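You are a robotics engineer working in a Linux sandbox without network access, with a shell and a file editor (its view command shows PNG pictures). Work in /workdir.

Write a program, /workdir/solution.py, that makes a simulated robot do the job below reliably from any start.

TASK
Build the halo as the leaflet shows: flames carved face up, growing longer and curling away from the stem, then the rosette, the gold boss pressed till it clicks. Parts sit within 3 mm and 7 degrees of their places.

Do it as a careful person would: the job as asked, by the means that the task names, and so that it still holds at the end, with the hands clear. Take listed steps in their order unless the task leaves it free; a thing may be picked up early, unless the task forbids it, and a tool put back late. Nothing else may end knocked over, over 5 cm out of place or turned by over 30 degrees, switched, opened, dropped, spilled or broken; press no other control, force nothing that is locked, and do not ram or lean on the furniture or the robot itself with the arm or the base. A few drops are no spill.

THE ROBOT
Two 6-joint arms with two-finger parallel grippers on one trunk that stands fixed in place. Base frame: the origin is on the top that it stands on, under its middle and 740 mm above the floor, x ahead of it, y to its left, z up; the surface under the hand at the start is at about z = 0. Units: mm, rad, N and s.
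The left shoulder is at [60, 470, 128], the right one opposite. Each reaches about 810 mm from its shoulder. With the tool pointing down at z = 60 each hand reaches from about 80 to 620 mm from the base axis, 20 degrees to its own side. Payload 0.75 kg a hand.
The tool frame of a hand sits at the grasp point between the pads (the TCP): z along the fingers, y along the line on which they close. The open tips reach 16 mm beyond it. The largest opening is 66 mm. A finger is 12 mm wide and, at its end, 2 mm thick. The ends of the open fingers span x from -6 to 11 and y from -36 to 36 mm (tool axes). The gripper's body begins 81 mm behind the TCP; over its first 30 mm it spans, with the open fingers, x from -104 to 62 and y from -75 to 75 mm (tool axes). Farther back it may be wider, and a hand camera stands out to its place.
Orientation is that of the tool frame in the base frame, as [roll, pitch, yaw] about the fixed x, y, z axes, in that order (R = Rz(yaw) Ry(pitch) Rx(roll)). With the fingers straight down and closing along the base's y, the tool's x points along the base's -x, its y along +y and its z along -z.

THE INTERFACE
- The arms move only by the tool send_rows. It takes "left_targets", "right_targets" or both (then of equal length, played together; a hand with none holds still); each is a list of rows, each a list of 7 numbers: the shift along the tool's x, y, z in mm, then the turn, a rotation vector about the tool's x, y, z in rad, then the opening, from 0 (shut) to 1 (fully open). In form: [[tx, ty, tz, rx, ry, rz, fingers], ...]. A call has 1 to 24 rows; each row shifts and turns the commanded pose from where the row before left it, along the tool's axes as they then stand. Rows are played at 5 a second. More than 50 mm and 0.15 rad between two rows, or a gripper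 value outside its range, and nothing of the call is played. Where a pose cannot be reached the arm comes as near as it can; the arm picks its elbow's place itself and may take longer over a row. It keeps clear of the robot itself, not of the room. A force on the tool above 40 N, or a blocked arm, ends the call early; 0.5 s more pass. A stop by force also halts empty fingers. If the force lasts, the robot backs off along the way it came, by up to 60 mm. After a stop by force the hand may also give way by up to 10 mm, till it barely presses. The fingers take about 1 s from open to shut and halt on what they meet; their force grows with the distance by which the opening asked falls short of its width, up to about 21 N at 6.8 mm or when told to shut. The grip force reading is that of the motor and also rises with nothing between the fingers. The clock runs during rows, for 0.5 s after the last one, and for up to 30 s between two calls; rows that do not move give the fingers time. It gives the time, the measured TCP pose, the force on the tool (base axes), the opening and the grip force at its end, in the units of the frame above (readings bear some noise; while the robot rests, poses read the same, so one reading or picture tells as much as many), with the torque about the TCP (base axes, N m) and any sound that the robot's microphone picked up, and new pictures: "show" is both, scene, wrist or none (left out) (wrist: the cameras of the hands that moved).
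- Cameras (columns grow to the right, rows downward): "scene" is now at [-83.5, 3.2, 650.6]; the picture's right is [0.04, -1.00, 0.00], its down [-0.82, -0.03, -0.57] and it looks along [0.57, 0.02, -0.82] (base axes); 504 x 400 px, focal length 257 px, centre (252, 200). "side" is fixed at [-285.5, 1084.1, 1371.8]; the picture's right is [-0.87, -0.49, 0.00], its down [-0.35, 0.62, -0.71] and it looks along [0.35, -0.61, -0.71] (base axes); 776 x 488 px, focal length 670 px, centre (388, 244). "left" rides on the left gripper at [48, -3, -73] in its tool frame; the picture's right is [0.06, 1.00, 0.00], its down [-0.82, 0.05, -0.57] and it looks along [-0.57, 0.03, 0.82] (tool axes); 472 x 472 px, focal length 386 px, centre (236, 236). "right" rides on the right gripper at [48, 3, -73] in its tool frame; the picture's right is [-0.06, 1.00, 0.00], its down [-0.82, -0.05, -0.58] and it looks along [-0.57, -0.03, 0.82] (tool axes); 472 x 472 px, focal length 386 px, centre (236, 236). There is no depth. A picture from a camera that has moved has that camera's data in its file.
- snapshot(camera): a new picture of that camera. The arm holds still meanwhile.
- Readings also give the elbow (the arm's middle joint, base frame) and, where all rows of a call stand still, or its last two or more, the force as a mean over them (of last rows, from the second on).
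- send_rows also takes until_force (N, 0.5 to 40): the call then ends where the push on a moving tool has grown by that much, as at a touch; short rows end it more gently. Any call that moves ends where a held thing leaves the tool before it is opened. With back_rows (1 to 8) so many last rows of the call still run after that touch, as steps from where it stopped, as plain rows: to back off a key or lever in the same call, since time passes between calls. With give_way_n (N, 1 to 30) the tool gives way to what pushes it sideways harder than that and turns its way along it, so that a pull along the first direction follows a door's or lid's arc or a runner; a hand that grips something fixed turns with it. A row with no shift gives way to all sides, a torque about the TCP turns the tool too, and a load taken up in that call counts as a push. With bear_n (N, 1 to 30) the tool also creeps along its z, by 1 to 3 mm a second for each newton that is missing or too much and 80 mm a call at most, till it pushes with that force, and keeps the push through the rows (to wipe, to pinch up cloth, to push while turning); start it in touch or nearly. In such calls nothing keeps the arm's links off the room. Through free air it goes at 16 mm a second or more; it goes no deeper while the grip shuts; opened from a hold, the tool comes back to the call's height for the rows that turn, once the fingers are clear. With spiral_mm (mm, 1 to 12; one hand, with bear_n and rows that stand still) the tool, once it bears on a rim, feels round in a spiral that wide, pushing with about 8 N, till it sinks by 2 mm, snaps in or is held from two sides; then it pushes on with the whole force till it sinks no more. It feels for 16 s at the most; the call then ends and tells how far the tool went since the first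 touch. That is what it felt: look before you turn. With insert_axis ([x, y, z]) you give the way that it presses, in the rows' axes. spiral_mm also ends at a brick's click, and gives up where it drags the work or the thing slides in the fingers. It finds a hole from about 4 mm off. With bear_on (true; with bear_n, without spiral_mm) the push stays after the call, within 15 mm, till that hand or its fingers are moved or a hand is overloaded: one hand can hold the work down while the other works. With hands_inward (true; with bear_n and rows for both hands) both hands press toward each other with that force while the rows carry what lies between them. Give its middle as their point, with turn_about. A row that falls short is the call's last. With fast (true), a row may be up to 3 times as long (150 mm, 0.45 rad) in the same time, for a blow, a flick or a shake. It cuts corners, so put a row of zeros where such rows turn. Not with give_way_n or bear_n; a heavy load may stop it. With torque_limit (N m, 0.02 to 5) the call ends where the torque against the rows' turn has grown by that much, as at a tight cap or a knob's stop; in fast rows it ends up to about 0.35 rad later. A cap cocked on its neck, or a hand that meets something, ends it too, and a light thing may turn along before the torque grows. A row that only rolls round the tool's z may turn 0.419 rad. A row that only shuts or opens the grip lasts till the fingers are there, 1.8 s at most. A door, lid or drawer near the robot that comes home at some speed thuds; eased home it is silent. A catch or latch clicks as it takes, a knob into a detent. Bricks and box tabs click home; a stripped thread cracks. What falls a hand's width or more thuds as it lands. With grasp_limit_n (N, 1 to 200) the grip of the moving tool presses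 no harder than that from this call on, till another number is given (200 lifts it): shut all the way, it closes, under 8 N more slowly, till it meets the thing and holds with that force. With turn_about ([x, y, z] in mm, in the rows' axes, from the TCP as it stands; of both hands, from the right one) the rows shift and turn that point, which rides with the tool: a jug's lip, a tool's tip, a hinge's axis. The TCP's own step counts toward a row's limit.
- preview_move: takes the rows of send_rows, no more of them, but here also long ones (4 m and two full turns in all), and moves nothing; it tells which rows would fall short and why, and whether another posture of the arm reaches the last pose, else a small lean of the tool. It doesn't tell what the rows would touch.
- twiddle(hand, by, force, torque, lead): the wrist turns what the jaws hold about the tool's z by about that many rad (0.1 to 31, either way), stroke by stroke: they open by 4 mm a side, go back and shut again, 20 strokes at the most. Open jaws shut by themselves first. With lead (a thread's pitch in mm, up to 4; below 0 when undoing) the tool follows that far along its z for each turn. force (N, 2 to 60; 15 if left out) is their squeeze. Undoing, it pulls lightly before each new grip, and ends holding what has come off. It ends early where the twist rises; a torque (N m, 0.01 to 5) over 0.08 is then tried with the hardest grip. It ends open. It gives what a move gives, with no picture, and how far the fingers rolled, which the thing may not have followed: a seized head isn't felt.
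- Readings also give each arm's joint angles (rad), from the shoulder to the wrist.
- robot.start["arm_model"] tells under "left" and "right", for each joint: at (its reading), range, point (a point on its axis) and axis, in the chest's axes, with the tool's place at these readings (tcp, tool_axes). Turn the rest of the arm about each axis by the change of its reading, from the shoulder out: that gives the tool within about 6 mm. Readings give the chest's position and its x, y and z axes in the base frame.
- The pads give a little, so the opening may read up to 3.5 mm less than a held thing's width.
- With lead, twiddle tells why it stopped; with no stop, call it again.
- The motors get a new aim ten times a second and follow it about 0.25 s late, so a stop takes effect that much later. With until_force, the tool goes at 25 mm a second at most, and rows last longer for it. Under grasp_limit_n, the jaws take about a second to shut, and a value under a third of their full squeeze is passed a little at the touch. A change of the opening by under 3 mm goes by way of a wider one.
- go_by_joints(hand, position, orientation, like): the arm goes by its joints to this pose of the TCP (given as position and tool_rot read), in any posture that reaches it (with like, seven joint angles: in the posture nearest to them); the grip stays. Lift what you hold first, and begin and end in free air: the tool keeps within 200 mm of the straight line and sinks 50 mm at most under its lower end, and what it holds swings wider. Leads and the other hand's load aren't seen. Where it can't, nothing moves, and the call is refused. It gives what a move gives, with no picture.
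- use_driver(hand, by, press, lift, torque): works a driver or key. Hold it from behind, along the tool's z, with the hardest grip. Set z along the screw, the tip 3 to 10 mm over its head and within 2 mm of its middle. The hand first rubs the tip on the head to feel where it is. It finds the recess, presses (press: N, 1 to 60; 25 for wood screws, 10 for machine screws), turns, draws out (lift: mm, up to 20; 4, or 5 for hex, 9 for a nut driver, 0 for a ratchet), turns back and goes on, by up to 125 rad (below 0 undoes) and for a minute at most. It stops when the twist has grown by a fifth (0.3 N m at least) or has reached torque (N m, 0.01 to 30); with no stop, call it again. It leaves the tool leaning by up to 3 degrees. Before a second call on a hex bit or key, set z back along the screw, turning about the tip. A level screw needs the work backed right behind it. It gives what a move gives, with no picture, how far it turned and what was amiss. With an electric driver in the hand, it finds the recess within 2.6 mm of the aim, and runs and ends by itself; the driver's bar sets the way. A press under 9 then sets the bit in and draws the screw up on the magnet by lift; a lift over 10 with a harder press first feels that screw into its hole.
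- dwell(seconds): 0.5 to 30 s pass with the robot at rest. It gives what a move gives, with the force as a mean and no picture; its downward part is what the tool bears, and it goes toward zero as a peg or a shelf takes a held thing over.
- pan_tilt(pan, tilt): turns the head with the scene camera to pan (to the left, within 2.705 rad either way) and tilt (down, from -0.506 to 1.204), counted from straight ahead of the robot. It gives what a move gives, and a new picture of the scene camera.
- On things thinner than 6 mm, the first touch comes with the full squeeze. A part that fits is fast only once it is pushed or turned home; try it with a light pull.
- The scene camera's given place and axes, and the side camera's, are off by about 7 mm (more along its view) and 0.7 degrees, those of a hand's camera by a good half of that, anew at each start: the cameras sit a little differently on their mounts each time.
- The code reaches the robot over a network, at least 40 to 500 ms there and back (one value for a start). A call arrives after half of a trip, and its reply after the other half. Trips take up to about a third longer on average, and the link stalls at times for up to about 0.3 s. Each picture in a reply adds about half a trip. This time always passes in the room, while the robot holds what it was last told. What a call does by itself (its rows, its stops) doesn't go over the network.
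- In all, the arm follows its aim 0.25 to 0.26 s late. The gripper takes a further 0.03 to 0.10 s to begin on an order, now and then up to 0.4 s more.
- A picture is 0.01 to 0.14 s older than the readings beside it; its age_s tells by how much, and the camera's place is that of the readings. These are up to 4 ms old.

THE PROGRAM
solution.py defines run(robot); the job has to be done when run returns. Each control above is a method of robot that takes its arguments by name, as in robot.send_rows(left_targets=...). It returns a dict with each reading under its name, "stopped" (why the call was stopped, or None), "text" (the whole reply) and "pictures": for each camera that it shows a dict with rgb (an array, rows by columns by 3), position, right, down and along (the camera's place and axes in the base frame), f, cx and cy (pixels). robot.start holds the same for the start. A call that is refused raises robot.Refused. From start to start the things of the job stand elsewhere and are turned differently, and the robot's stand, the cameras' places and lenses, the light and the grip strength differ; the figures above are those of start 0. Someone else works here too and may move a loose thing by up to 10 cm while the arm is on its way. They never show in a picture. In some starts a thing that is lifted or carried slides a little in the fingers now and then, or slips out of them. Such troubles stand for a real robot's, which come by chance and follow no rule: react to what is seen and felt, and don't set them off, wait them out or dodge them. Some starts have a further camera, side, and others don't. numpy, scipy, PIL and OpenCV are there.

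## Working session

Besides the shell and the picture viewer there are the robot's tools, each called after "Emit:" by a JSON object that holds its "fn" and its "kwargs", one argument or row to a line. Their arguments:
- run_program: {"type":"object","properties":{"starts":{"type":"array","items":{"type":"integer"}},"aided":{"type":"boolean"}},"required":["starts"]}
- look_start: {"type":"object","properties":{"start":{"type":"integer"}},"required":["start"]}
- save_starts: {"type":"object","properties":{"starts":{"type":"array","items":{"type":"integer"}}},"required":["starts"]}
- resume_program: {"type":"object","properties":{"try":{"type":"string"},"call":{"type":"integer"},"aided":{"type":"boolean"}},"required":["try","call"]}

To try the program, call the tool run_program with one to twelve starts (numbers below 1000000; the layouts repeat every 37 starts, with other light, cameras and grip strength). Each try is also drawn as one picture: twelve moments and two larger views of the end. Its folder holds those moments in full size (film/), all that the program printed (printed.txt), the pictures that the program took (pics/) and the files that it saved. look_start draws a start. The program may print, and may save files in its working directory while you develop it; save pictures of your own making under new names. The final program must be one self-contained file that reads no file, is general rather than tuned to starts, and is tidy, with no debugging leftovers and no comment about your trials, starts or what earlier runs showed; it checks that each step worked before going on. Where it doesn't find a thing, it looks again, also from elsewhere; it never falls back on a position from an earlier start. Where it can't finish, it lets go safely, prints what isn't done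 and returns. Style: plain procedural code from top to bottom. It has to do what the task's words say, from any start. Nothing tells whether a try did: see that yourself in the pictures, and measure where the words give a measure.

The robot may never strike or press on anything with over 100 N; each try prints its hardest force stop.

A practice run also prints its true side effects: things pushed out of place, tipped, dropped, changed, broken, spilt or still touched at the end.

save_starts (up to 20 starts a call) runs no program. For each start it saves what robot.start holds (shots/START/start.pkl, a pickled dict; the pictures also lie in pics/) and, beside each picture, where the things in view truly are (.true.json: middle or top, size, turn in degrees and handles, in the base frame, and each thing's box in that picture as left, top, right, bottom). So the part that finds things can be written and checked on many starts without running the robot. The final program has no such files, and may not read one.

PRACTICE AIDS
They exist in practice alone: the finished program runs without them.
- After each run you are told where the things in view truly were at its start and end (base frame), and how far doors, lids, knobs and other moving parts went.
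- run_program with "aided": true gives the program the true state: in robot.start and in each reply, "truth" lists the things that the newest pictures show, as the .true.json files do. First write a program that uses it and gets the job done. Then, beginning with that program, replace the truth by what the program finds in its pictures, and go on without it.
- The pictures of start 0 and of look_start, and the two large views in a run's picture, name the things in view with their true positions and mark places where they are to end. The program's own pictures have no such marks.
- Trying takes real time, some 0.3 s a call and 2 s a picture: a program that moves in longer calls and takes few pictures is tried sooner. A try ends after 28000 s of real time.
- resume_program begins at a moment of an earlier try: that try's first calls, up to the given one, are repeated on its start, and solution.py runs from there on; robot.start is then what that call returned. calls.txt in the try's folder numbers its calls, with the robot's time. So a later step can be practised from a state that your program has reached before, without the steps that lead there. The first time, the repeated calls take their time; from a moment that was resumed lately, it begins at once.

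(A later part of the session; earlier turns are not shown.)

```bash
cd /workdir && cat p/c_see.py
```

```text
# ---------------------------------------------------------------- pictures

def tones(colours):
    """How red and how yellow colours are, whatever their brightness."""
    red, green, blue = np.moveaxis(colours, -1, 0)
    return (red - green) / (red + green + 12), (green - blue) / (green + blue + 12)


def warmth(view, colours):
    """How far colours are from the table's towards those of the part sought; any part's, if none is."""
    red, yellow = [tone - table for tone, table in zip(tones(colours), view['table'])]
    if view['sought'] == ROSETTE:
        return 1.25 * yellow - np.maximum(red - 0.27, 0)
    if view['sought'] == BOSS:
        return yellow - 0.6 * np.maximum(red, 0)
    return np.maximum(red, yellow)


def tuned(view, name):
    """The same view, with the colours of this part standing out."""
    view = dict(view, sought=name)
    return dict(view, warmth=warmth(view, view['smooth']))


def view_of(picture, pose):
    image = picture['rgb'].astype(np.float32)
    smooth = cv2.GaussianBlur(image, (0, 0), 0.9)
    red, yellow = tones(smooth)
    greenest = red < min(np.percentile(red, 20), np.percentile(red, 2) + 0.04)
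    view = dict(image=image, smooth=smooth, pose=pose, lens=(picture['f'], picture['cx'] - 0.5, picture['cy'] - 0.5),
                table=(np.median(red[greenest]), np.median(yellow[greenest])), hidden=np.zeros(red.shape, np.uint8))
    return tuned(view, None)


def hand_view(hand):
    """The picture that the hand's camera has of this moment, with what the fingers hide."""
    if hand not in ROOM['reply'].get('pictures', {}):
        send(hand, [], look=True)
    view = view_of(ROOM['reply']['pictures'][hand], tool(hand) @ mount(hand))
    inner = opening(hand) / 2
    fingers = [[np.array([[8.5 + 0.19 * s, side * inner, 16 - s], [8.5 + 0.19 * s, side * outer, 16 - s],
                          [-1.5 - 0.37 * s, side * outer, 16 - s], [-1.5 - 0.37 * s, side * inner, 16 - s]])
                for s, outer in ((0, inner + 2), (70, inner + 41))] for side in (1, -1)]
    view.update(hand=hand, q=ARM[hand]['q'], hidden=cover(view, dict(solids=fingers), tool(hand), 15))
    return view


def project(lens, points):
    return points[..., :2] / np.maximum(points[..., 2:], 5) * lens[0] + lens[1:]


def on_table(view, pixel, height=7):
    ray = view['pose'][:3, :3] @ np.r_[(np.asarray(pixel) - view['lens'][1:]) / view['lens'][0], 1]
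    return view['pose'][:3, 3] + ray * (height - view['pose'][2, 3]) / min(ray[2], -0.01)


def paint(shape, lens, model, seen):
    """The silhouette of a model whose pose in the camera's frame is seen."""
    mask = np.zeros(shape, np.uint8)
    for solid in model['solids']:
        low, top = [np.round(project(lens, apply(seen, ring)).clip(-9000, 9000) * 16).astype(np.int32)
                    for ring in solid]
        cv2.fillPoly(mask, [low], 1, shift=4)
        cv2.fillPoly(mask, [top], 1, shift=4)
        for side in np.stack([low, np.roll(low, -1, 0), np.roll(top, -1, 0), top], 1):
            cv2.fillConvexPoly(mask, side, 1, shift=4)
    return mask


def cover(view, model, pose, grown=11):
    """The pixels that a model at a pose takes up, with a margin."""
    mask = paint(view['warmth'].shape, view['lens'], model, inv(view['pose']) @ pose)
    return cv2.dilate(mask, np.ones((grown, grown)))


def sample(mask, pixels, outside):
    columns, rows = np.round(pixels).astype(int).T
    inside = (columns >= 0) & (rows >= 0) & (columns < mask.shape[1]) & (rows < mask.shape[0])
    return np.where(inside, mask[rows.clip(0, mask.shape[0] - 1), columns.clip(0, mask.shape[1] - 1)], outside)


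def contour(view, model, seen, hidden):
    """The model's points that lie on its visible outline, with their pixels and outward normals."""
    f, cx, cy = view['lens']
    points = apply(seen, model['points'])
    pixels = project(view['lens'], points)
    along = project(view['lens'], points + 0.1 * model['ways'] @ seen[:3, :3].T) - pixels
    length = norm(along, axis=1)
    normals = np.c_[along[:, 1], -along[:, 0]] / (length[:, None] + 1e-12)
    mask = paint(np.multiply(hidden.shape, 2), (2 * f, 2 * cx + 0.5, 2 * cy + 0.5), model, seen)
    ahead, behind = [sample(mask, 2 * (pixels + side * normals) + 0.5, 1) for side in (1, -1)]
    normals[ahead > behind] *= -1
    keep = ((ahead != behind) & (sample(mask, 2 * (pixels + 3 * normals) + 0.5, 1) == 0)
            & (sample(mask, 2 * (pixels - 2.5 * normals) + 0.5, 0) == 1) & (length * points[:, 2] > 0.03 * f)
            & (points[:, 2] > 5) & (sample(hidden, pixels, 1) == 0)
            & (pixels > 4).all(1) & (pixels < np.array(hidden.shape[::-1]) - 5).all(1))
    return model['points'][keep], pixels[keep], normals[keep]


def find_edges(view, pixels, normals, reach):
    """For each pixel, how far along its normal the part gives way to the table, and how sure that is."""
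    steps = np.arange(-reach - 3, reach + 3.01, 0.5)
    lines = pixels[:, None] + steps[None, :, None] * normals[:, None]
    across = np.c_[-normals[:, 1], normals[:, 0]][:, None]
    profile = np.mean([cv2.remap(view['image'], (lines + k * across).astype(np.float32), None, cv2.INTER_LINEAR,
                                 borderMode=cv2.BORDER_REPLICATE) for k in (-1, 0, 1)], 0)
    n = len(steps) - 12
    inner, outer = [sum(profile[:, k:k + n] for k in ks) / 3 for ks in ((0, 1, 2), (10, 11, 12))]
    warm_in, warm_out = warmth(view, inner), warmth(view, outer)
    score = (norm(profile[:, 7:n + 7] - profile[:, 5:n + 5], axis=2) * np.exp(-0.8 * (steps[6:n + 6] / reach) ** 2)
             * (warm_in > 0.14) * (warm_in - warm_out > 0.09) * np.interp(warm_out, (0.08, 0.16, 0.25), (1, 0.2, 0)))
    rows, best = np.arange(len(pixels)), score.argmax(1)
    inner, outer = inner[rows, best], outer[rows, best]
    blend = np.einsum('nkc,nc->nk', profile[rows[:, None], best[:, None] + np.arange(13)], outer - inner)
    rise = np.diff(blend, axis=1).clip(0)[:, 2:10] ** 2
    middle = rise @ (np.arange(8) - 3.5) / 2 / (rise.sum(1) + 1e-9)
    glare = 0.34 * (outer - inner).sum(1) / ((outer + inner).sum(1) + 1e-6) - 0.05
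    return steps[best + 6] + middle + glare, (score[rows, best] > 0) * (norm(outer - inner, axis=1) / 30).clip(0, 1)


def fit(view, model, pose, spread, reaches, hidden=0, start=None):
    """Fits a model's outline to the picture. spread tells how far it may be from the pose, in its own axes.

    Gives its pose, the information on it, and the number and the share of outline points that agree.
    """
    expected, prior = inv(view['pose']) @ pose, np.diag(1 / np.array(spread, float) ** 2)
    seen = expected if start is None else inv(view['pose']) @ start
    for reach in reaches:
        points, pixels, normals = contour(view, model, seen, view['hidden'] | hidden)
        if len(points) < 12:
            return dict(pose=pose, count=0, share=0)
        offsets, sure = find_edges(view, pixels, normals, reach)
        edges = pixels + offsets[:, None] * normals
        for k in range(4):
            p = apply(seen, points)
            misses = ((edges - project(view['lens'], p)) * normals).sum(1)
            slope = np.c_[normals, -(normals * p[:, :2]).sum(1) / p[:, 2]] * view['lens'][0] / p[:, 2:] @ seen[:3, :3]
            slope = np.c_[slope, np.cross(points, slope)]
            weights = 4 * sure / (1 + (misses / (max(reach / 4, 0.4) / (1 + k / 2) + 0.15)) ** 2) ** 2
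            information = slope.T @ (slope * weights[:, None])
            pull = slope.T @ (weights * misses) - prior @ twist(inv(expected) @ seen)
            change = np.linalg.solve(information + prior, pull)
            seen = seen @ frame(change[:3], turn(change[3:]))
    agree = (sure > 0) & (abs(misses) < max(1, 0.45 * view['lens'][0] / p[:, 2].mean()))
    dbg_fit(view, edges - misses[:, None] * normals, agree) #dbg
    return dict(pose=view['pose'] @ seen, seen=seen, information=information, count=agree.sum(), share=agree.mean())


def good(found, share=0.65):
    return found['count'] >= 20 and found['share'] >= share


def slide(view, model, pose, reach, angles, scales=(1,), hidden=0):
    """Slides a model's silhouette over the picture, by up to reach pixels, and gives the pose that suits best."""
    signs = ((view['warmth'] - 0.15) / 0.05).clip(-1, 1).astype(np.float32)
    signs[cv2.dilate(view['hidden'] | hidden, np.ones((9, 9))) > 0] = 0
    signs = cv2.copyMakeBorder(signs, reach, reach, reach, reach, cv2.BORDER_CONSTANT, value=0)
    seen, centre, band, trials = inv(view['pose']) @ pose, model['centre'], np.ones((15, 15)), []
    for angle in angles:
        for scale in scales:
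            trial = frame(apply(seen, centre) * (scale - 1)) @ seen @ frame(centre) @ rz(angle) @ frame(-centre)
            mask = paint(view['warmth'].shape, view['lens'], model, trial)
            pattern = (mask - cv2.erode(mask, band)).astype(np.float32) - (cv2.dilate(mask, band) - mask)
            _, score, _, place = cv2.minMaxLoc(cv2.matchTemplate(signs, pattern, cv2.TM_CCORR))
            moved = (np.array(place) - reach) / view['lens'][0] * apply(trial, centre)[2]
            trials.append((score / (abs(pattern).sum() + 1), view['pose'] @ shift(*moved, 0) @ trial))
    return max(trials, key=lambda trial: trial[0])[1]


def blobs(view, threshold, known=0):
    """The patches of wood or gold: mask, place on the table, area in square mm, and whether each is seen whole."""
    mask = cv2.morphologyEx((view['warmth'] > threshold).astype(np.uint8), cv2.MORPH_CLOSE, np.ones((3, 3)))
    count, labels, stats, centres = cv2.connectedComponentsWithStats((mask > known).astype(np.uint8))
    cut = view['hidden'] > 0
    cut[[0, -1]] = cut[:, [0, -1]] = True
    found = []
    for k in np.flatnonzero(stats[1:, 4] >= 12) + 1:
        place, right, below = [on_table(view, centres[k] + step) for step in ((0, 0), (1, 0), (0, 1))]
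        area = stats[k, 4] * norm(np.cross(right - place, below - place))
        if (180 < area < 24000 and -30 < place[0] < np.interp(place[1], *ROOM['foot']) + 10
                and ROOM['right wall'] < place[1] < 520):
            patch = labels == k
            found.append(dict(mask=patch, box=stats[k, :4], place=place, area=area, whole=cut[patch].mean() < 0.004))
    return found


def likeness(view, blob, names):
    """For each of these parts, how well its silhouette can overlap a blob, and at what pose; the best first."""
    f, cx, cy = view['lens']
    x, y, width, height = blob['box']
    side = int(1.5 * max(width, height)) + 2
    left, top, zoom = x + (width - side) / 2, y + (height - side) / 2, 96 / side
    target = cv2.warpAffine(blob['mask'].astype(np.float32), np.array([[zoom, 0, -left * zoom], [0, zoom, -top * zoom]]),
                            (96, 96)) > 0.5
    lens, results = (f * zoom, (cx - left) * zoom, (cy - top) * zoom), []
    for name in names:
        part, trials = PART[name], []
        if 0.75 < blob['area'] / part['area'] < 2.4:
            for angle in np.arange(0, 2 * np.pi / part['turns'] - 0.01, np.pi / 24):
                pose = frame(blob['place']) @ rz(angle) @ frame(-part['centre'])
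                mask = paint(target.shape, lens, part, inv(view['pose']) @ pose) > 0
                trials.append(((mask & target).sum() / (mask | target).sum(), name, pose))
            results.append(max(trials, key=lambda trial: trial[0]))
    return sorted(results, key=lambda result: -result[0])


def identify(view, blob):
    """The part that a blob in a hand camera's picture shows, with its pose, or None."""
    results = []
    for overlap, name, pose in likeness(view, blob, PART)[:3]:
        found = fit(view, PART[name], pose, (6, 6, 4, 0.02, 0.02, 0.2), (6, 4, 3, 2, 2))
        mask = cover(view, PART[name], found['pose'], 1) > 0
        overlap = (mask & blob['mask']).sum() / (mask | blob['mask']).sum()
        dbg_note('   like', name, round(overlap, 2), round(found['share'], 2), found['count'], found['pose'][:3, 3]) #dbg
        if overlap + found['share'] > 1.62 and good(found, 0.7) and abs(found['pose'][2, 3]) < 0.05 * view['pose'][2, 3]:
            results.append((overlap + found['share'], name, found['pose']))
    return max(results, key=lambda result: result[0])[1:] if results else None


def make_out(view, name, known):
    """The pose of a part that touches or leans on the known ones, or None."""
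    part, results = PART[name], []
    for blob in blobs(view, 0.17, known):
        if blob['whole'] and 0.35 < blob['area'] / part['area'] < 2.4:
            angles = np.arange(0, 2 * np.pi / part['turns'] - 0.01, np.pi / 24)
            for sector in np.array_split(angles, 4):
                rough = slide(view, part, frame(blob['place'] - part['centre']), 35, sector, hidden=known)
                found = fit(view, part, rough, (8, 8, 8, 0.15, 0.15, 0.15), (10, 8, 5, 3, 2, 2), known)
                mask = cover(view, part, found['pose'], 1) > known
                overlap = (mask & blob['mask']).sum() / (mask | blob['mask']).sum()
                dbg_note('   make out', name, round(overlap, 2), round(found['share'], 2), found['count'], show6(twist(found['pose']))) #dbg
                if overlap > 0.8 and good(found, 0.75) and -8 < found['pose'][2, 3] < 35:
                    results.append((overlap + found['share'], found['pose']))
    return max(results, key=lambda result: result[0])[1] if results else None


def map_table(view):
    """Finds where the table ends in the head camera's picture: at the walls and at the feet of the leaflets."""
    xs, ys = np.arange(0, 800, 3.), np.arange(-720, 600, 3.)
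    grid = np.stack(np.meshgrid(xs, ys, [0.], indexing='ij'), -1)[:, :, 0]
    pixels = project(view['lens'], apply(inv(view['pose']), grid)).astype(np.float32)
    red, yellow = tones(cv2.remap(view['smooth'], pixels, None, cv2.INTER_LINEAR))
    green = (yellow - red > 0.5 * (view['table'][1] - view['table'][0])).astype(np.uint8)
    _, labels, stats, _ = cv2.connectedComponentsWithStats(cv2.morphologyEx(green, cv2.MORPH_OPEN, np.ones((5, 5))))
    table = labels == 1 + stats[1:, 4].argmax()
    far = cv2.morphologyEx((table * xs[:, None]).max(0)[None], cv2.MORPH_CLOSE, np.ones((1, 39)))[0]
    ROOM['right wall'] = np.median(ys[table[(xs > 300) & (xs < 600)].argmax(1)])
    ROOM['back wall'] = np.percentile(far, 90)
    facing = (abs(np.roll(far, 4) - np.roll(far, -4)) < 14) & (far > 380)
    foot = cv2.erode(np.where(facing, far, ROOM['back wall'])[None], np.ones((1, 13)))[0]
    ROOM['foot'] = (ys, foot)
```

```bash
cd /workdir && cat p/d_find.py p/e_plan.py
```

```text
# ---------------------------------------------------------------- finding the parts

CALIBRATION_SPREAD = np.r_[0.03, 0.02, 0.02, 0.06, 0.03, 0.03, 3, 3, 4, 0.007, 0.007, 0.007]
DISC_VIEWS = ((260, 0, 0.3), (200, 1, -0.15), (200, 2.4, 0.3), (180, -0.7, 0.2), (200, -2.4, 0))


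def middle(name):
    return apply(ROOM['at'][name], PART[name]['centre'])


def loose():
    """The parts that are known to lie loose on the table."""
    return [name for name in ROOM['at'] if name != DISC and name not in ROOM['fitted']]


def nearest_hands(point):
    return sorted(SIDE, key=lambda hand: norm((SHOULDER[hand] - point)[:2]))


def look_at(hand, point, distance, yaw=0., tilt=0.3):
    """A picture of a point by the hand's camera, from as near to this viewpoint as the arm gets; or None."""
    sighted = ARM[hand]['mount'][:3, 3] + distance * np.array([-0.47, 0, 0.88])
    for share in (1, 0.75, 0.5, 0):
        for lean in (0, 0.2, -0.2, 0.4, -0.4, 0.6):
            axes = rz(azimuth(hand, point)) @ ry(-lean) @ rz(yaw * share) @ DOWN @ ry(tilt)
            pose = frame(point) @ axes @ frame(-sighted)
            if (pose @ TIP)[2, 3] > TRAVEL_HEIGHT and reaches(hand, pose, 4):
                if ARM[hand]['hold'] is None:
                    ARM[hand]['grip'] = FULL_OPENING
                travel(hand, pose, look=True, still=3)
                return hand_view(hand)
    return None


def head_view():
    for hand in SIDE:
        if not ARM[hand]['parked']:
            park(hand)
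    reply = ROOM['robot'].pan_tilt(pan=0., tilt=1.1)
    picture = reply['pictures']['scene']
    dbg_truth(reply) #dbg
    dbg_other('head') #dbg
    view = view_of(picture, ROOM['head error'] @ camera_pose(picture))
    map_table(view)
    return view


def calibrate():
    """Finds the joint offsets and camera mounts of both arms that explain all their sightings of the disc."""
    first = {'left': 0, 'right': 12}

    def misfit(x):
        terms = [x[:24] / np.tile(CALIBRATION_SPREAD, 2)]
        for hand, q, seen, weight, spot in ROOM['sightings']:
            c, disc = x[first[hand]:][:12], flat(*x[24 + 3 * spot:][:3])
            error = weight @ twist(inv(forward(hand, q + c[:6]) @ mount(hand, c) @ seen) @ disc)
            terms.append(error / (1 + error @ error / 16) ** 0.25)
        return np.concatenate(terms)

    start = np.concatenate([ARM['left']['calibration'], ARM['right']['calibration'], *ROOM['spots']])
    scale = np.r_[CALIBRATION_SPREAD, CALIBRATION_SPREAD, [3, 3, 0.03] * len(ROOM['spots'])]
    x = least_squares(misfit, start, x_scale=scale, max_nfev=12).x
    for hand in SIDE:
        ARM[hand]['calibration'] = x[first[hand]:][:12]
    ROOM['spots'] = list(x[24:].reshape(-1, 3))
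    ROOM['at'][DISC] = flat(*ROOM['spots'][-1])
    dbg_note('   cal', misfit(x)[24:].std().round(2), x[:24] / np.tile([.01745] * 6 + [1] * 3 + [.01745] * 3, 2), x[-3:] * [1, 1, 57.3]) #dbg


def measure_halo(hand, viewpoint=DISC_VIEWS[0], reach=60):
    """Looks at the halo, as far as it is built, from a viewpoint. Gives the fit with the arm's angles, or None."""
    view = look_at(hand, middle(DISC), *viewpoint)
    if view is None:
        return None
    model = halo_model([name for name in ROOM['fitted'] if name in FLAMES])
    rough = slide(view, model, ROOM['at'][DISC], reach, np.arange(-0.2, 0.21, 0.05), (0.93, 1, 1.07))
    found = fit(view, model, rough, (30, 30, 30, 0.1, 0.1, 0.1), (14, 10, 6, 4, 3, 2, 2))
    dbg_note('   disc', found['count'], round(found['share'], 2), show6(twist(inv(ROOM['at'][DISC]) @ found['pose']))) #dbg
    return dict(found, q=view['q']) if good(found) and found['count'] >= 120 else None


def study_disc(viewpoints):
    """Looks at the bare disc from these viewpoints with both hands, and calibrates the arms on it."""
    disc, sure = ROOM['at'][DISC], 0
    ROOM['spots'].append(np.r_[disc[:2, 3], heading(disc)])
    for hand in nearest_hands(disc[:3, 3]):
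        for viewpoint in viewpoints:
            earlier = sum(sighting[0] == hand for sighting in ROOM['sightings'])
            found = measure_halo(hand, viewpoint, 60 if earlier else 110)
            if found is None or (sure > 1 and earlier > 2 and norm(gap(found['pose'], ROOM['at'][DISC])[:2]) > 20):
                continue
            covariance = 4 * inv(found['information']) + np.diag(np.repeat([0.25, 0.0015], 3) ** 2)
            weight = np.linalg.cholesky(inv(covariance)).T
            ROOM['sightings'].append((hand, found['q'], found['seen'], weight, len(ROOM['spots']) - 1))
            calibrate()
            sure += 1
    return sure >= len(viewpoints)


def move_halo(disc):
    ROOM['at'].update({name: place_of(name, disc) for name in [DISC] + ROOM['fitted']})


def pinpoint_halo():
    """Measures the halo's pose with a hand's camera, from near where it is thought to be."""
    for viewpoint in DISC_VIEWS[:2]:
        for hand in nearest_hands(middle(DISC)):
            found = measure_halo(hand, viewpoint)
            if found is not None:
                move_halo(level(found['pose']))
                return True
    return False


def spot_halo(view):
    """The halo's rough pose in the head camera's picture, or None."""
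    if DISC not in ROOM['at']:
        matches = [match for threshold in (0.17, 0.13, 0.22) for blob in blobs(view, threshold)
                   for match in likeness(view, blob, [DISC]) if match[0] > 0.65]
        return max(matches, key=lambda match: match[0])[2] if matches else None
    model, disc = halo_model(ROOM['fitted']), ROOM['at'][DISC]
    near = (10, (-0.1, -0.05, 0, 0.05, 0.1))
    for searches in ([near], [(55, np.arange(-3.1, 3.1, 0.1)), near]):
        rough = disc
        for reach, angles in searches:
            rough = slide(view, model, rough, reach, angles)
            place = on_table(view, project(view['lens'], (inv(view['pose']) @ rough)[:3, 3]), 0)
            rough = flat(place[0], place[1], heading(rough))
        if norm(gap(rough, disc)[:3]) < 12:
            break
    return rough


def find_disc():
    """Finds the bare disc with the head camera, and calibrates the arms and the head camera on it."""
    for _ in range(3):
        rough = spot_halo(head_view())
        if rough is not None:
            ROOM['at'][DISC] = rough
            if study_disc(DISC_VIEWS):
                ROOM['head error'] = frame(gap(ROOM['at'][DISC], rough)[:3]) @ ROOM['head error']
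                return True
            del ROOM['at'][DISC]
    return False


def forget(name):
    """Notes that a part no longer lies where it did."""
    ROOM['last'][name] = ROOM['at'].pop(name)


def resting(pose):
    """A measured pose put flat on the table, unless the part clearly leans on something."""
    return level(pose) if slant(pose) < 0.1 and pose[2, 3] < 9 else pose


def explained(place):
    """Whether a patch seen at this place is a known part."""
    return any(norm((middle(name) - place)[:2]) < (45 if name == DISC else 17) for name in ROOM['at'])


def others_in(view, name):
    """The pixels taken up by all known parts but this one."""
    mask = np.zeros_like(view['hidden'])
    for other, pose in ROOM['at'].items():
        if other != name and norm((middle(other) - view['pose'][:3, 3])[:2]) < 280:
            mask |= cover(view, PART[other], pose, 13)
    return mask


def background(view, name):
    """The view tuned to a part, and the pixels against which its outline cannot be told."""
    return tuned(view, name), 0 if name in (ROSETTE, BOSS) else others_in(view, name)


def inspect(place):
    """Looks down on a place and notes every loose part that is in full view, and any that was lost there."""
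    views = (look_at(hand, place, 260) for hand in nearest_hands(place))
    view, told = next((view for view in views if view is not None), None), [DISC, *ROOM['fitted']]
    if view is None:
        return
    for threshold in (0.17, 0.26):
        for blob in blobs(view, threshold):
            if blob['whole'] and not explained(blob['place']) and norm((blob['place'] - place)[:2]) < 220:
                name, pose = identify(view, blob) or (DISC, None)
                if name not in told:
                    ROOM['at'][name] = level(pose)
                    told.append(name)
                    dbg_note('   found', name, show6(twist(pose)), name in DBG.get('truth',{}) and 'err '+show6(gap(pose,dbg_pose(DBG['truth'][name])))) #dbg
    for name in [name for name in ROOM['last'] if name not in ROOM['at']]:
        tuned_view, known = background(view, name)
        pose = make_out(tuned_view, name, known)
        if pose is not None:
            ROOM['at'][name] = resting(pose)
            say('made out', name, show6(twist(pose))) #dbg


def survey(wanted):
    """Brings the places of the halo and the parts up to date. Sweeps the table if one of those wanted is missing."""
    view = head_view()
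    rough = spot_halo(view)
    if rough is None:
        return False
    error = gap(rough, ROOM['at'].get(DISC, shift(0, 0, 99)))
    dbg_note('   head sees halo', show6(error)) #dbg
    if norm(error[:3]) > 12 or abs(error[5]) > 0.15:
        say('halo moved', show6(error)) #dbg
        move_halo(rough)
        pinpoint_halo()
    patches = [blob for blob in blobs(view, 0.17, cover(view, halo_model(ROOM['fitted']), rough, 7))]
    for blob in sorted(patches, key=lambda blob: blob['place'][1]):
        familiar = any(norm(blob['place'] - stray) < 15 for stray, _ in ROOM['strays'])
        if not explained(blob['place']) and not familiar and blob['area'] < 7000:
            inspect(blob['place'])
    ROOM['strays'] = [(blob['place'], np.sqrt(blob['area'] / 3)) for blob in patches if not explained(blob['place'])]
    places = ([ROOM['last'][name][:3, 3] for name in wanted if name in ROOM['last']] + [middle(DISC)]
              + [stray for stray, _ in ROOM['strays']]
              + [np.array([x, y, 7.]) for y in (-400, -240, -80, 80, 240, 400) for x in (150, 320, 490)])
    for place in places:
        if any(name not in ROOM['at'] for name in wanted):
            say('sweep', place, [(name,dbg_tell(name)) for name in wanted if name not in ROOM['at']]) #dbg
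            inspect(place)
    return all(name in ROOM['at'] for name in wanted)


def sight(hand, name):
    """Measures a loose part from close by, near where it is thought to lie. Gives its pose, or None."""
    view, part, pose = hand_view(hand), PART[name], ROOM['at'][name]
    hidden, tilt = others_in(view, name), 0.01 + 0.3 * slant(pose)
    if pose[2, 3] > 5:
        view, hidden = background(view, name)
    rough = slide(view, part, pose, 60, np.arange(-0.15, 0.16, 0.05), hidden=hidden)
    found = fit(view, part, pose, (15, 15, 1.5 + 20 * slant(pose), tilt, tilt, 0.2), (10, 8, 5, 3, 2, 2), hidden, rough)
    dbg_note('   sight', name, found['count'], round(found['share'], 2), show6(twist(inv(pose) @ found['pose']))) #dbg
    return found['pose'] if good(found) else None


# ---------------------------------------------------------------- planning

LEANS = [(0, 0)] + [(pitch * i, roll * j) for pitch, roll in ((0.2, 0), (0, 0.14), (0.4, 0), (0.2, 0.14), (0.4, 0.14),
                                                              (0.6, 0), (0.6, 0.14))
                    for i in ((1, -1) if pitch else (1,)) for j in ((1, -1) if roll else (1,))]


def footprint(name, pose):
    return apply(pose, PART[name]['footprint'])[:, :2]


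def distance(points, name):
    return cdist(points, footprint(name, ROOM['at'][name])).min()


def open_width(name):
    return min(PART[name]['width'] + 17, FULL_OPENING)


def grasps(name, lean=(0, 0)):
    """The tool's poses in the part's frame for taking it. A flame's first one has the camera over its tenon."""
    part, (pitch, roll) = PART[name], lean
    count = 2 if name in FLAMES else 8 if name == ROSETTE else 12
    rise = 5 * abs(pitch) + open_width(name) / 2 * abs(roll)
    return [lifted(frame(part['grip']), rise) @ rz((2 * k + (name == ROSETTE)) * np.pi / count) @ DOWN
            @ ry(pitch) @ rx(roll) @ inv(TIP) for k in range(count)]


def can_take(hand, name, pose, grasp, spare=2):
    """Whether the hand gets to a part that lies at this pose, with room for its open fingers."""
    if not reaches(hand, pose @ grasp, spare):
        return False
    half = open_width(name) / 2
    fingers = apply(pose @ grasp, [(x, side * (half + y), z) for side in (1, -1)
                                   for x, y, z in ((-2, 2, 16), (9, 2, 16), (-6, 8, 2), (11, 8, 2))])
    return all(distance(fingers[:, :2], other) > 3 + spare for other, place in ROOM['at'].items()
               if other != name and place[2, 3] + 14 > fingers[:, 2].min())


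def strain(hand, pose):
    """A measure of how awkward a pose of the tool is for the arm."""
    q = joints_for(hand, pose)
    return max(0, 1.3 - q[2]) + 0.1 * abs(q[5])


def place_of(name, disc, turns=0):
    return disc @ PART[name]['place'] @ rz(2 * np.pi * turns / PART[name]['turns'])


def easiest_turns(hand, name, grasp, disc):
    """Of the ways in which a held part fits, the one that suits the arm best."""
    return min(range(PART[name]['turns']), key=lambda turns: strain(hand, place_of(name, disc, turns) @ grasp))


def plan_fitting(name, pose, disc):
    """The hand and the upright grasp that take a part from this pose straight to its place, or None."""
    plans = []
    for hand in SIDE:
        takes = [grasp for grasp in grasps(name)[:1 if name in FLAMES else None] if can_take(hand, name, pose, grasp)]
        if takes:
            grasp = min(takes, key=lambda grasp: strain(hand, pose @ grasp))
            goal = place_of(name, disc, easiest_turns(hand, name, grasp, disc)) @ grasp
            if reaches(hand, goal):
                plans.append((strain(hand, pose @ grasp) + 2 * strain(hand, goal), hand, grasp))
    return min(plans, key=lambda plan: plan[0])[1:] if plans else None


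def plan_move(name, spots):
    """The hand, the plainest grasp and the first of these spots for moving a part, or None."""
    pose = ROOM['at'][name]
    for lean in LEANS:
        takes = [(hand, grasp) for hand in SIDE for grasp in grasps(name, lean) if can_take(hand, name, pose, grasp)]
        takes.sort(key=lambda take: strain(take[0], pose @ take[1]))
        for spot in spots if takes else ():
            for hand, grasp in takes:
                if can_take(hand, name, spot, grasp, 4):
                    return hand, grasp, spot
    return None


def in_the_way(name, disc):
    """The loose parts that lie where this part, or the disc, has to go."""
    points = footprint(name, place_of(name, disc))
    return [other for other in loose() if other != name and distance(points, other) < 20]


def workable(disc, spare, hands=2):
    """Whether so many hands can reach each empty slot of a disc at this pose, and its flame has room there."""
    empty = [name for name in FLAMES if name not in ROOM['fitted']]
    return (all(sum(reaches(hand, place_of(name, disc) @ grasps(name)[0], spare) for hand in SIDE) >= hands
                for name in empty)
            and all(clear(apply(place_of(name, disc), PART[name]['footprint']), spare + 4) for name in [DISC] + empty))


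def choose_site():
    """The workable pose for the disc at which the fewest parts have to be moved out of the way."""
    sites = [flat(x, 0, angle) for x in (200, 210, 220) for angle in np.arange(0, 2 * np.pi, np.pi / 60)]
    for spare in (6, 4, 2):
        costs = []
        for site in sites:
            if workable(site, spare):
                moved = {other for name in [DISC] + FLAMES for other in in_the_way(name, site)
                         if name == DISC or ORDER.index(other) > ORDER.index(name)}
                costs.append((len(moved) + site[0, 3] / 100, site))
        if costs:
            return min(costs, key=lambda cost: cost[0])[1]
    return None


def room_at(point, name):
    """How far a point of the table is from the nearest thing other than this part."""
    return min([distance([point], other) for other in ROOM['at'] if other != name]
               + [norm(point - stray[:2]) - radius - 13 for stray, radius in ROOM['strays']])


def free_spots(name, pose):
    """Free poses on the table, clear of the halo's site, from which a part can go straight to its place."""
    part, site, near = PART[name], ROOM['site'], pose[:2, 3]
    size = norm(part['footprint'] - part['centre'], axis=1).max()
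    places = [np.array([x, y]) for x in range(130, 480, 20) for y in range(-390, 391, 20)]
    spots = []
    for p in sorted(places, key=lambda p: norm(p - near) + 2 * abs(norm(abs(p) - [60, 470]) - 360)):
        if (len(spots) < 120 and norm(p - site[:2, 3]) > 165 + size and clear(circle(size + 20, 0) + [*p, 0])
                and room_at(p, name) > size + 22):
            for hand in nearest_hands(np.r_[p, 0]):
                for angle in (0, 0.7, -0.7, 1.4, -1.4, 2.1, -2.1):
                    spot = flat(*p, azimuth(hand, p) + angle) @ shift(*-part['centre'][:2], 0)
                    if (can_take(hand, name, spot, grasps(name)[0], 6)
                            and (name not in FLAMES or reaches(hand, place_of(name, site) @ grasps(name)[0]))):
                        spots.append(spot)
    return spots
```

```bash
cd /workdir && cat p/f_job.py
```

```text
# ---------------------------------------------------------------- handling

def holds(hand, name):
    return ARM[hand]['hold'] is not None and -6 < opening(hand) - PART[name]['width'] < 7


def pivot(hand):
    """How far the held part has tipped in the fingers."""
    return slant(ARM[hand]['grasp'] @ ARM[hand]['hold'])


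def check_hold(hand, name):
    """Measures how the part sits in the fingers. Tells whether it is there."""
    if not holds(hand, name):
        return False
    (view, hidden), part = background(hand_view(hand), name), PART[name]
    expected = tool(hand) @ ARM[hand]['hold']
    spread = (3, 3, 2, 0.05, 0.07, 0.08) if name in FLAMES else (3, 2, 1, 0.02, 0.02 if name == BOSS else 0.06, 0.06)
    found = fit(view, part, expected, spread, (16, 12, 8, 5, 3, 2, 2), hidden)
    if not good(found, 0.8):
        rough = slide(view, part, expected, 50, np.arange(-0.2, 0.21, 0.05), hidden=hidden)
        again = fit(view, part, rough, 2 * np.array(spread), (20, 16, 12, 8, 5, 3, 2, 2), hidden)
        found = max(found, again, key=lambda result: result['count'])
    dbg_note('   hold', found['count'], round(found['share'], 2), show6(twist(inv(expected) @ found['pose'])), 'vs grasp', show6(twist(ARM[hand]['grasp'] @ inv(tool(hand)) @ found['pose']))) #dbg
    if good(found, 0.55):
        ARM[hand]['hold'] = inv(tool(hand)) @ found['pose']
    return good(found, 0.55)


def let_go(hand, name, room=8, look=False):
    """Opens the fingers by so much more than the part's width and lifts them straight off it."""
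    arm = ARM[hand]
    set_grip(hand, min(max(opening(hand) + 2, PART[name]['width']) + room, FULL_OPENING))
    arm['hold'] = None
    above = joints_for(hand, lifted(tool(hand), 18))
    path = line(hand, arm['q'], above, 4) + line(hand, above, joints_for(hand, lifted(tool(hand), 45)), 14)
    drive(hand, path, look=look)


def take(hand, name, grasp):
    """Comes down on a part, looking on the way, and shuts the fingers on it. Tells whether they hold it."""
    arm = ARM[hand]
    say('pick', name, hand, show6(twist(grasp @ DOWN))) #dbg
    arm['grip'] = open_width(name)
    travel(hand, lifted(ROOM['at'][name] @ grasp, 30), look=True, still=3)
    for _ in range(3):
        pose = sight(hand, name)
        if pose is None:
            forget(name)
            return False
        ROOM['at'][name] = resting(pose)
        pose = frame(pose[:3, 3], resting(pose)[:3, :3])
        if not can_take(hand, name, pose, grasp, -1):
            return False
        error = gap(tool(hand), pose @ grasp)
        if norm(error[:2]) < 6 and norm(error[3:]) < 0.1:
            break
        move(hand, lifted(pose @ grasp, 30), look=True, still=3)
    forget(name)
    if not move(hand, pose @ grasp, 6) or norm(gap(tool(hand) @ TIP, pose @ grasp @ TIP)[:3]) > 6:
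        move(hand, lifted(tool(hand), 45))
        return False
    set_grip(hand, 0)
    arm.update(hold=inv(tool(hand)) @ pose, grasp=grasp, part=name)
    if not holds(hand, name):
        let_go(hand, name)
    return holds(hand, name)


def pick(hand, name, grasp):
    """Takes a part and lifts it. Tells whether it is in the fingers and was measured there."""
    if not take(hand, name, grasp):
        return False
    move(hand, lifted(tool(hand), 35), 10, look=True)
    if check_hold(hand, name):
        return True
    put_back(hand)
    ROOM['at'].pop(name, None)
    return False


def put(hand, name, spot):
    """Lays the held part down at a spot; the table levels it. Tells whether it got there."""
    arm = ARM[hand]
    say('put', name, hand, show6(twist(spot))) #dbg
    if holds(hand, name):
        travel(hand, raised(spot @ arm['grasp']), look=True)
        check_hold(hand, name)
    if not holds(hand, name):
        arm['hold'] = None
        return False
    held = level(spot @ arm['grasp'] @ arm['hold'])
    pose = spot @ inv(held) @ spot @ arm['grasp']
    if not reaches(hand, pose):
        pose, spot = spot @ arm['grasp'], held
    move(hand, pose, 8)
    let_go(hand, name)
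    ROOM['at'][name] = spot
    return True


def put_back(hand):
    """Lays what the hand holds down where it was taken from, or on a free spot if it leant on something there."""
    name = ARM[hand]['part']
    spots = [ROOM['last'][name]]
    if spots[0][2, 3] != 0:
        spots = [spot for spot in free_spots(name, spots[0]) if can_take(hand, name, spot, ARM[hand]['grasp'])] + spots
    put(hand, name, spots[0])


def fingertip_poses(point):
    """The hands and tool poses that put the shut fingertips on a point, the easiest first."""
    for lean in (0, 0.2, -0.2, 0.4, -0.4, 0.6):
        for hand in nearest_hands(point):
            for yaw in (0, 0.8, -0.8, 1.6, -1.6):
                pose = frame(point) @ rz(azimuth(hand, point)) @ ry(-lean) @ rz(yaw) @ DOWN @ inv(TIP)
                if reaches(hand, pose):
                    yield hand, pose


def nudge(name):
    """Drags a part that the fingers cannot get round into the open, with the fingertips on its top."""
    top = apply(ROOM['at'][name], [*PART[name]['centre'][:2], 14])
    steps = [step for step in circle(40, 0, 16) if clear(apply(ROOM['at'][name], PART[name]['footprint']) + step)]
    steps.sort(key=lambda step: -min(room_at((top + step)[:2], name), 60)
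               + 0.3 * abs(min(norm((top + step - shoulder)[:2]) for shoulder in SHOULDER.values()) - 360))
    for step in steps:
        for hand, pose in fingertip_poses(top):
            if reaches(hand, frame(step) @ pose):
                say('nudge', name, hand, step) #dbg
                ARM[hand]['grip'] = 0
                travel(hand, lifted(pose, 15), still=4)
                move(hand, lifted(pose, -8), 4)
                move(hand, lifted(frame(step) @ pose, -8), 4)
                move(hand, lifted(frame(step) @ pose, 35), 6, still=0)
                return forget(name)
    return None


def set_aside(name):
    """Moves a part to a free spot from which it can be fitted later."""
    plan = plan_move(name, free_spots(name, ROOM['at'][name]))
    if plan is None:
        nudge(name)
    elif pick(plan[0], name, plan[1]):
        put(plan[0], name, plan[2])


# ---------------------------------------------------------------- fitting

MOST_BIAS = np.array([4, 4, 5, 0.02, 0.02, 0.02])


def see_halo(hand, name, wide=False):
    """Measures the disc past the part that is being fitted, and updates the places of all that is on it."""
    view, disc, hold = hand_view(hand), ROOM['at'][DISC], ARM[hand]['hold']
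    hidden = cover(view, PART[name], place_of(name, disc) if hold is None else tool(hand) @ hold, 13)
    for other in loose():
        hidden |= cover(view, PART[other], ROOM['at'][other], 13)
    model = halo_model([other for other in ROOM['fitted'] if other in FLAMES and other != name])
    starts = [None, slide(view, model, disc, 30, (-0.06, -0.03, 0, 0.03, 0.06), hidden=hidden)] if wide else [None]
    found = max((fit(view, model, disc, (4, 4, 0.4, 0.003, 0.003, 0.05), (12, 8, 6, 4, 3, 2, 2), hidden, start)
                 for start in starts), key=lambda result: result['count'])
    dbg_note('   halo', found['count'], round(found['share'], 2), show6(twist(inv(disc) @ found['pose'])), show6(twist(found['pose']))) #dbg
    if good(found, 0.55):
        move_halo(level(found['pose']))
    return good(found, 0.55)


def nose_of(hand, name):
    """The pose of the point of the held part that enters its slot or takes the peg."""
    return tool(hand) @ ARM[hand]['hold'] @ frame(PART[name]['nose'])


def feel_home(hand, name, turns):
    """Lets the held part down under a light load, stirring, for as long as it sinks. Gives its nose's height."""
    arm, part = ARM[hand], PART[name]
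    entry, home, nose = part['entry'], part['place'][2, 3], frame(part['nose'])
    bias, height, stalls = np.zeros(6), entry + 4, 0
    for step in range(24):
        aloft, inside = step < 2, height < entry - 2.5
        goal = level(place_of(name, ROOM['at'][DISC], turns)) @ nose
        if name in FLAMES:
            goal = goal @ shift(-0.1 if height > entry - 1 else -0.5, 0, 0)
        target = lifted(goal, entry + 3.5 if aloft else min(height, entry) - (4.5 if inside else 2.7))
        aim = frame(target[:3, 3] + bias[:3], turn(bias[3:]) @ target[:3, :3]) @ inv(arm['hold'] @ nose)
        if not allowed(hand, joints_for(hand, aim), -4):
            break
        complete = stir(hand, aim, 1.6, calm=8 * (step == 2), look=step > 0)
        if not holds(hand, name):
            return np.inf
        if step > 0:
            check_hold(hand, name)
            see_halo(hand, name)
        error = gap(target, nose_of(hand, name))
        gains = [0.5, 0.5, 0.5, 0.3, 0.3, 0.3] if aloft else [0.3 * (not inside)] * 2 + [0] * 4
        bias = (bias + error * gains).clip(-MOST_BIAS, MOST_BIAS)
        sunk, height = height - nose_of(hand, name)[2, 3], nose_of(hand, name)[2, 3]
        dbg_note('   off', step, show6(twist(inv(level(place_of(name, ROOM['at'][DISC], turns)) @ nose) @ nose_of(hand, name))), 'bias', show6(bias), 'grasp', show6(twist(arm['grasp'] @ arm['hold']))) #dbg
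        stalls = 0 if aloft or sunk > 0.7 else stalls + 1
        tipped = pivot(hand) > (0.4 if height < entry - 4 else 0.26)
        if height < home + 1.5 or stalls > (1 if inside else 3) or tipped or not complete:
            break
    return height


def insert(hand, name):
    """Brings the held part into its slot, or over the peg. Tells whether it is in far enough to be let go."""
    arm, part = ARM[hand], PART[name]
    turns = easiest_turns(hand, name, arm['grasp'], ROOM['at'][DISC])
    for _ in range(3):
        say('insert', name, hand) #dbg
        goal = level(place_of(name, ROOM['at'][DISC], turns))
        travel(hand, lifted(goal, 60 if name in FLAMES else 68) @ arm['grasp'], look=True, still=3)
        if not (check_hold(hand, name) and see_halo(hand, name, wide=True)) or pivot(hand) > 0.18:
            return False
        pose = level(place_of(name, ROOM['at'][DISC], turns)) @ inv(arm['hold'])
        if not reaches(hand, lifted(pose, part['place'][2, 3]), -3):
            return False
        move(hand, lifted(pose, part['entry'] + 8), 8, still=0)
        height = feel_home(hand, name, turns)
        if not holds(hand, name) or height < part['entry'] - 4:
            return holds(hand, name)
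        move(hand, lifted(tool(hand), 20), 3, still=0)
    return False


def straighten(hand):
    """Uses the flame just fitted as a handle to slide the halo back onto its site."""
    error = gap(ROOM['site'], ROOM['at'][DISC])
    if 4 < norm(error[:2]) + 150 * abs(error[5]) < 40:
        change = ROOM['site'] @ inv(ROOM['at'][DISC])
        if allowed(hand, joints_for(hand, change @ tool(hand)), -2):
            say('straighten', show6(error)) #dbg
            stir(hand, change @ tool(hand), 0.5)
            move_halo(ROOM['site'])


def press_to_click(hand):
    """Bears down harder and harder until the boss clicks or the push is as hard as is safe, then eases off."""
    arm = ARM[hand]
    start, resting_force = arm['aim'], ROOM['reply'][hand + '_wrist_force'][2]
    for depth in range(6, 67, 6):
        aim = inverse(hand, lifted(forward(hand, start), -depth))
        complete = send(hand, line(hand, arm['aim'], aim, 2), still=3)
        say('bear', depth, ROOM['clicked'], (tool(hand) @ TIP)[:3, 3], ROOM['reply'][hand + '_wrist_force']) #dbg
        if ROOM['clicked'] or not complete or ROOM['reply'][hand + '_wrist_force'][2] > 32:
            break
    send(hand, line(hand, arm['aim'], start, 6))


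def seating(hand, name):
    """How much too high a part stands in its place, as the hand's camera sees it; None if it is not seen there."""
    (view, hidden), place = background(hand_view(hand), name), place_of(name, ROOM['at'][DISC])
    spread = (2, 2, 4, 0.06, 0.08, 0.06) if name in FLAMES else (1, 1, 4, 0.03, 0.03, 0.1)
    found = fit(view, PART[name], place, spread, (16, 12, 8, 5, 3, 2, 2), hidden)
    error = twist(inv(place) @ found['pose'])
    say('seated', name, found['count'], round(found['share'], 2), show6(error)) #dbg
    in_place = good(found, 0.55) and norm(error[:2]) < 4 and (abs(error[5]) < 0.1 or name == BOSS)
    return error[2] if in_place else None


def press(hand, name, pose, depth):
    """Presses with shut fingers from a pose of the tool, aiming this much lower, and comes up again."""
    ARM[hand]['grip'] = 0
    travel(hand, lifted(pose, 30), look=True, still=5)
    before = ROOM['at'][DISC]
    see_halo(hand, name)
    pose = ROOM['at'][DISC] @ inv(before) @ pose
    move(hand, lifted(pose, 8), 8, still=0)
    if name == BOSS:
        stir(hand, lifted(pose, -2), 1.2, calm=4)
        press_to_click(hand)
    else:
        move(hand, lifted(pose, -depth), 2, still=4)
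    say('pressed', name, show6(gap(tool(hand), pose))) #dbg
    move(hand, lifted(pose, 25), 4, still=0)


def seat(hand, name):
    """Presses a part that stands proud, or the boss till it clicks, with the hand above it. Tells if it is home."""
    for depth in (8, 14, 20, None):
        see_halo(hand, name, wide=True)
        height = seating(hand, name)
        done = ROOM['clicked'] if name == BOSS else height is not None and height < (1.3 if depth else 2.5)
        if done or height is None or depth is None:
            return done
        above, place = tool(hand), place_of(name, ROOM['at'][DISC])
        if name in FLAMES:
            pose = place @ shift(-7, 0, 16) @ DOWN
        else:
            top = (0, 0, 17) if name == BOSS else (0, 11, 12)
            pose = frame(place[:3, 3]) @ rz(heading(above @ DOWN)) @ frame(top) @ DOWN
        press(hand, name, pose @ inv(TIP), depth)
        ARM[hand]['grip'] = open_width(name)
        move(hand, above, look=True, still=5)


def fit_part(hand, name):
    """Fits the held part, lets go of it and checks it. Tells whether it is home."""
    ROOM['clicked'] = False
    if not insert(hand, name):
        put_back(hand)
        return False
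    if name in FLAMES and nose_of(hand, name)[2, 3] < 6:
        straighten(hand)
    if name == BOSS and not ROOM['clicked']:
        press_to_click(hand)
    let_go(hand, name, 3.5 if name in FLAMES else 5, look=True)
    return seat(hand, name)


# ---------------------------------------------------------------- the job

def set_out_disc():
    """Brings the disc to where both hands reach all its slots, moving aside what lies there."""
    site = ROOM['site'] = choose_site()
    if site is None:
        return False
    say('site', show6(twist(ROOM['site']))) #dbg
    for _ in range(20):
        if not survey(PART):
            continue
        disc, blockers = ROOM['at'][DISC], in_the_way(DISC, site)
        if norm(gap(disc, site)[:3]) < 15 and workable(disc, 1):
            study_disc(DISC_VIEWS[1:])
            ROOM['site'] = ROOM['at'][DISC]
            return True
        if blockers:
            set_aside(blockers[0])
            continue
        turned = [site @ rz(side * k * np.pi / 6) for k in range(1, 7) for side in (1, -1)]
        plan = plan_move(DISC, [site]) or plan_move(DISC, [spot for spot in turned if not in_the_way(DISC, spot)])
        if plan is None:
            return False
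        hand, grasp, spot = plan
        if pick(hand, DISC, grasp) and put(hand, DISC, spot):
            pinpoint_halo()
    return False


def slide_halo_back():
    """Slides the halo back to its site by the peg, after clearing the way."""
    disc, site = ROOM['at'][DISC], ROOM['site']
    blockers = [other for pose in (site, frame(gap(disc, site)[:3] / 2) @ site)
                for name in [DISC] + ROOM['fitted'] for other in in_the_way(name, pose)]
    plan = plan_move(DISC, [site])
    if blockers:
        set_aside(blockers[0])
    elif plan is not None:
        hand, grasp, _ = plan
        say('slide halo', hand) #dbg
        if take(hand, DISC, grasp):
            move(hand, site @ inv(level(tool(hand) @ ARM[hand]['hold'])) @ tool(hand), 5)
            let_go(hand, DISC)
            disc = site
        move_halo(disc)
        pinpoint_halo()


def add(name):
    """Fits one part to the halo, clearing its way and trying again where a step fails."""
    misses = 0
    for _ in range(14):
        if not survey([name]):
            misses += 1
            if misses == 2:
                return False
            continue
        disc = ROOM['at'][DISC]
        if name in FLAMES and not workable(disc, 0, hands=1):
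            slide_halo_back()
            continue
        if norm(gap(disc, ROOM['site'])[:3]) > 25:
            ROOM['site'] = disc
        blockers, plan = in_the_way(name, disc), plan_fitting(name, ROOM['at'][name], disc)
        if blockers or plan is None:
            set_aside((blockers + [name])[0])
        elif pick(plan[0], name, plan[1]) and fit_part(plan[0], name):
            ROOM['fitted'].append(name)
            move_halo(ROOM['at'][DISC])
            return True
    return False


def review():
    """Looks the halo over with both hands, presses down what has risen, and gives the parts that are not home."""
    doubtful = list(ROOM['fitted'])
    for hand in SIDE:
        if doubtful and look_at(hand, ROOM['at'][DISC][:3, 3], 230) is not None and see_halo(hand, BOSS, wide=True):
            heights = {name: seating(hand, name) for name in doubtful}
            doubtful = [name for name, height in heights.items() if height is None or height > 2]
    amiss = []
    for name in doubtful:
        plan = plan_looking(name)
        ARM[plan[0]]['grip'] = open_width(name)
        travel(*plan, look=True, still=3)
        if not seat(plan[0], name):
            amiss.append(name)
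    return amiss


def plan_looking(name):
    """The hand and the tool's pose just above a fitted part that suit the arm best."""
    poses = [lifted(place_of(name, ROOM['at'][DISC]) @ grasp, 45) for grasp in grasps(name)[:1 if name in FLAMES else None]]
    return min(((hand, pose) for hand in SIDE for pose in poses),
               key=lambda plan: strain(*plan) + 10 * (not reaches(*plan)))


def begin(robot):
    ROOM.update(robot=robot, reply=robot.start, at={}, last={}, fitted=[], strays=[], sightings=[], spots=[],
                clicked=False)
    ROOM['head error'] = np.eye(4)
    for hand in SIDE:
        pose = read_pose(robot.start, hand)
        q = inverse(hand, pose)
        ARM[hand] = dict(aim=q, q=q, grip=FULL_OPENING, hold=None, parked=False, calibration=np.zeros(12),
                         mount=inv(pose) @ camera_pose(robot.start['pictures'][hand]))
        ARM[hand]['aim known'] = False
    picture = robot.start['pictures']['scene']
    map_table(view_of(picture, camera_pose(picture)))


def build():
    """Builds the halo in the leaflet's order. Gives the parts that are not home."""
    if not (find_disc() and survey(PART) and set_out_disc()):
        return ORDER
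    dbg_save('disc set') #dbg
    for name in ORDER:
        if not add(name):
            return ORDER[ORDER.index(name):]
        dbg_save(name + ' done') #dbg
    return review()


def run(robot):
    begin(robot)
    try:
        amiss = build()
    except robot.Refused as refusal:
        print('A move was refused:', refusal)
        amiss = [name for name in ORDER if name not in ROOM['fitted']]
    for hand in SIDE:
        if ARM[hand]['hold'] is not None:
            put_back(hand)
    for hand in SIDE:
        if not ARM[hand]['parked']:
            park(hand)
    print('Not done: ' + ', '.join(amiss) if amiss else 'The halo is built and the boss has clicked.')
    dbg_end() #dbg
```

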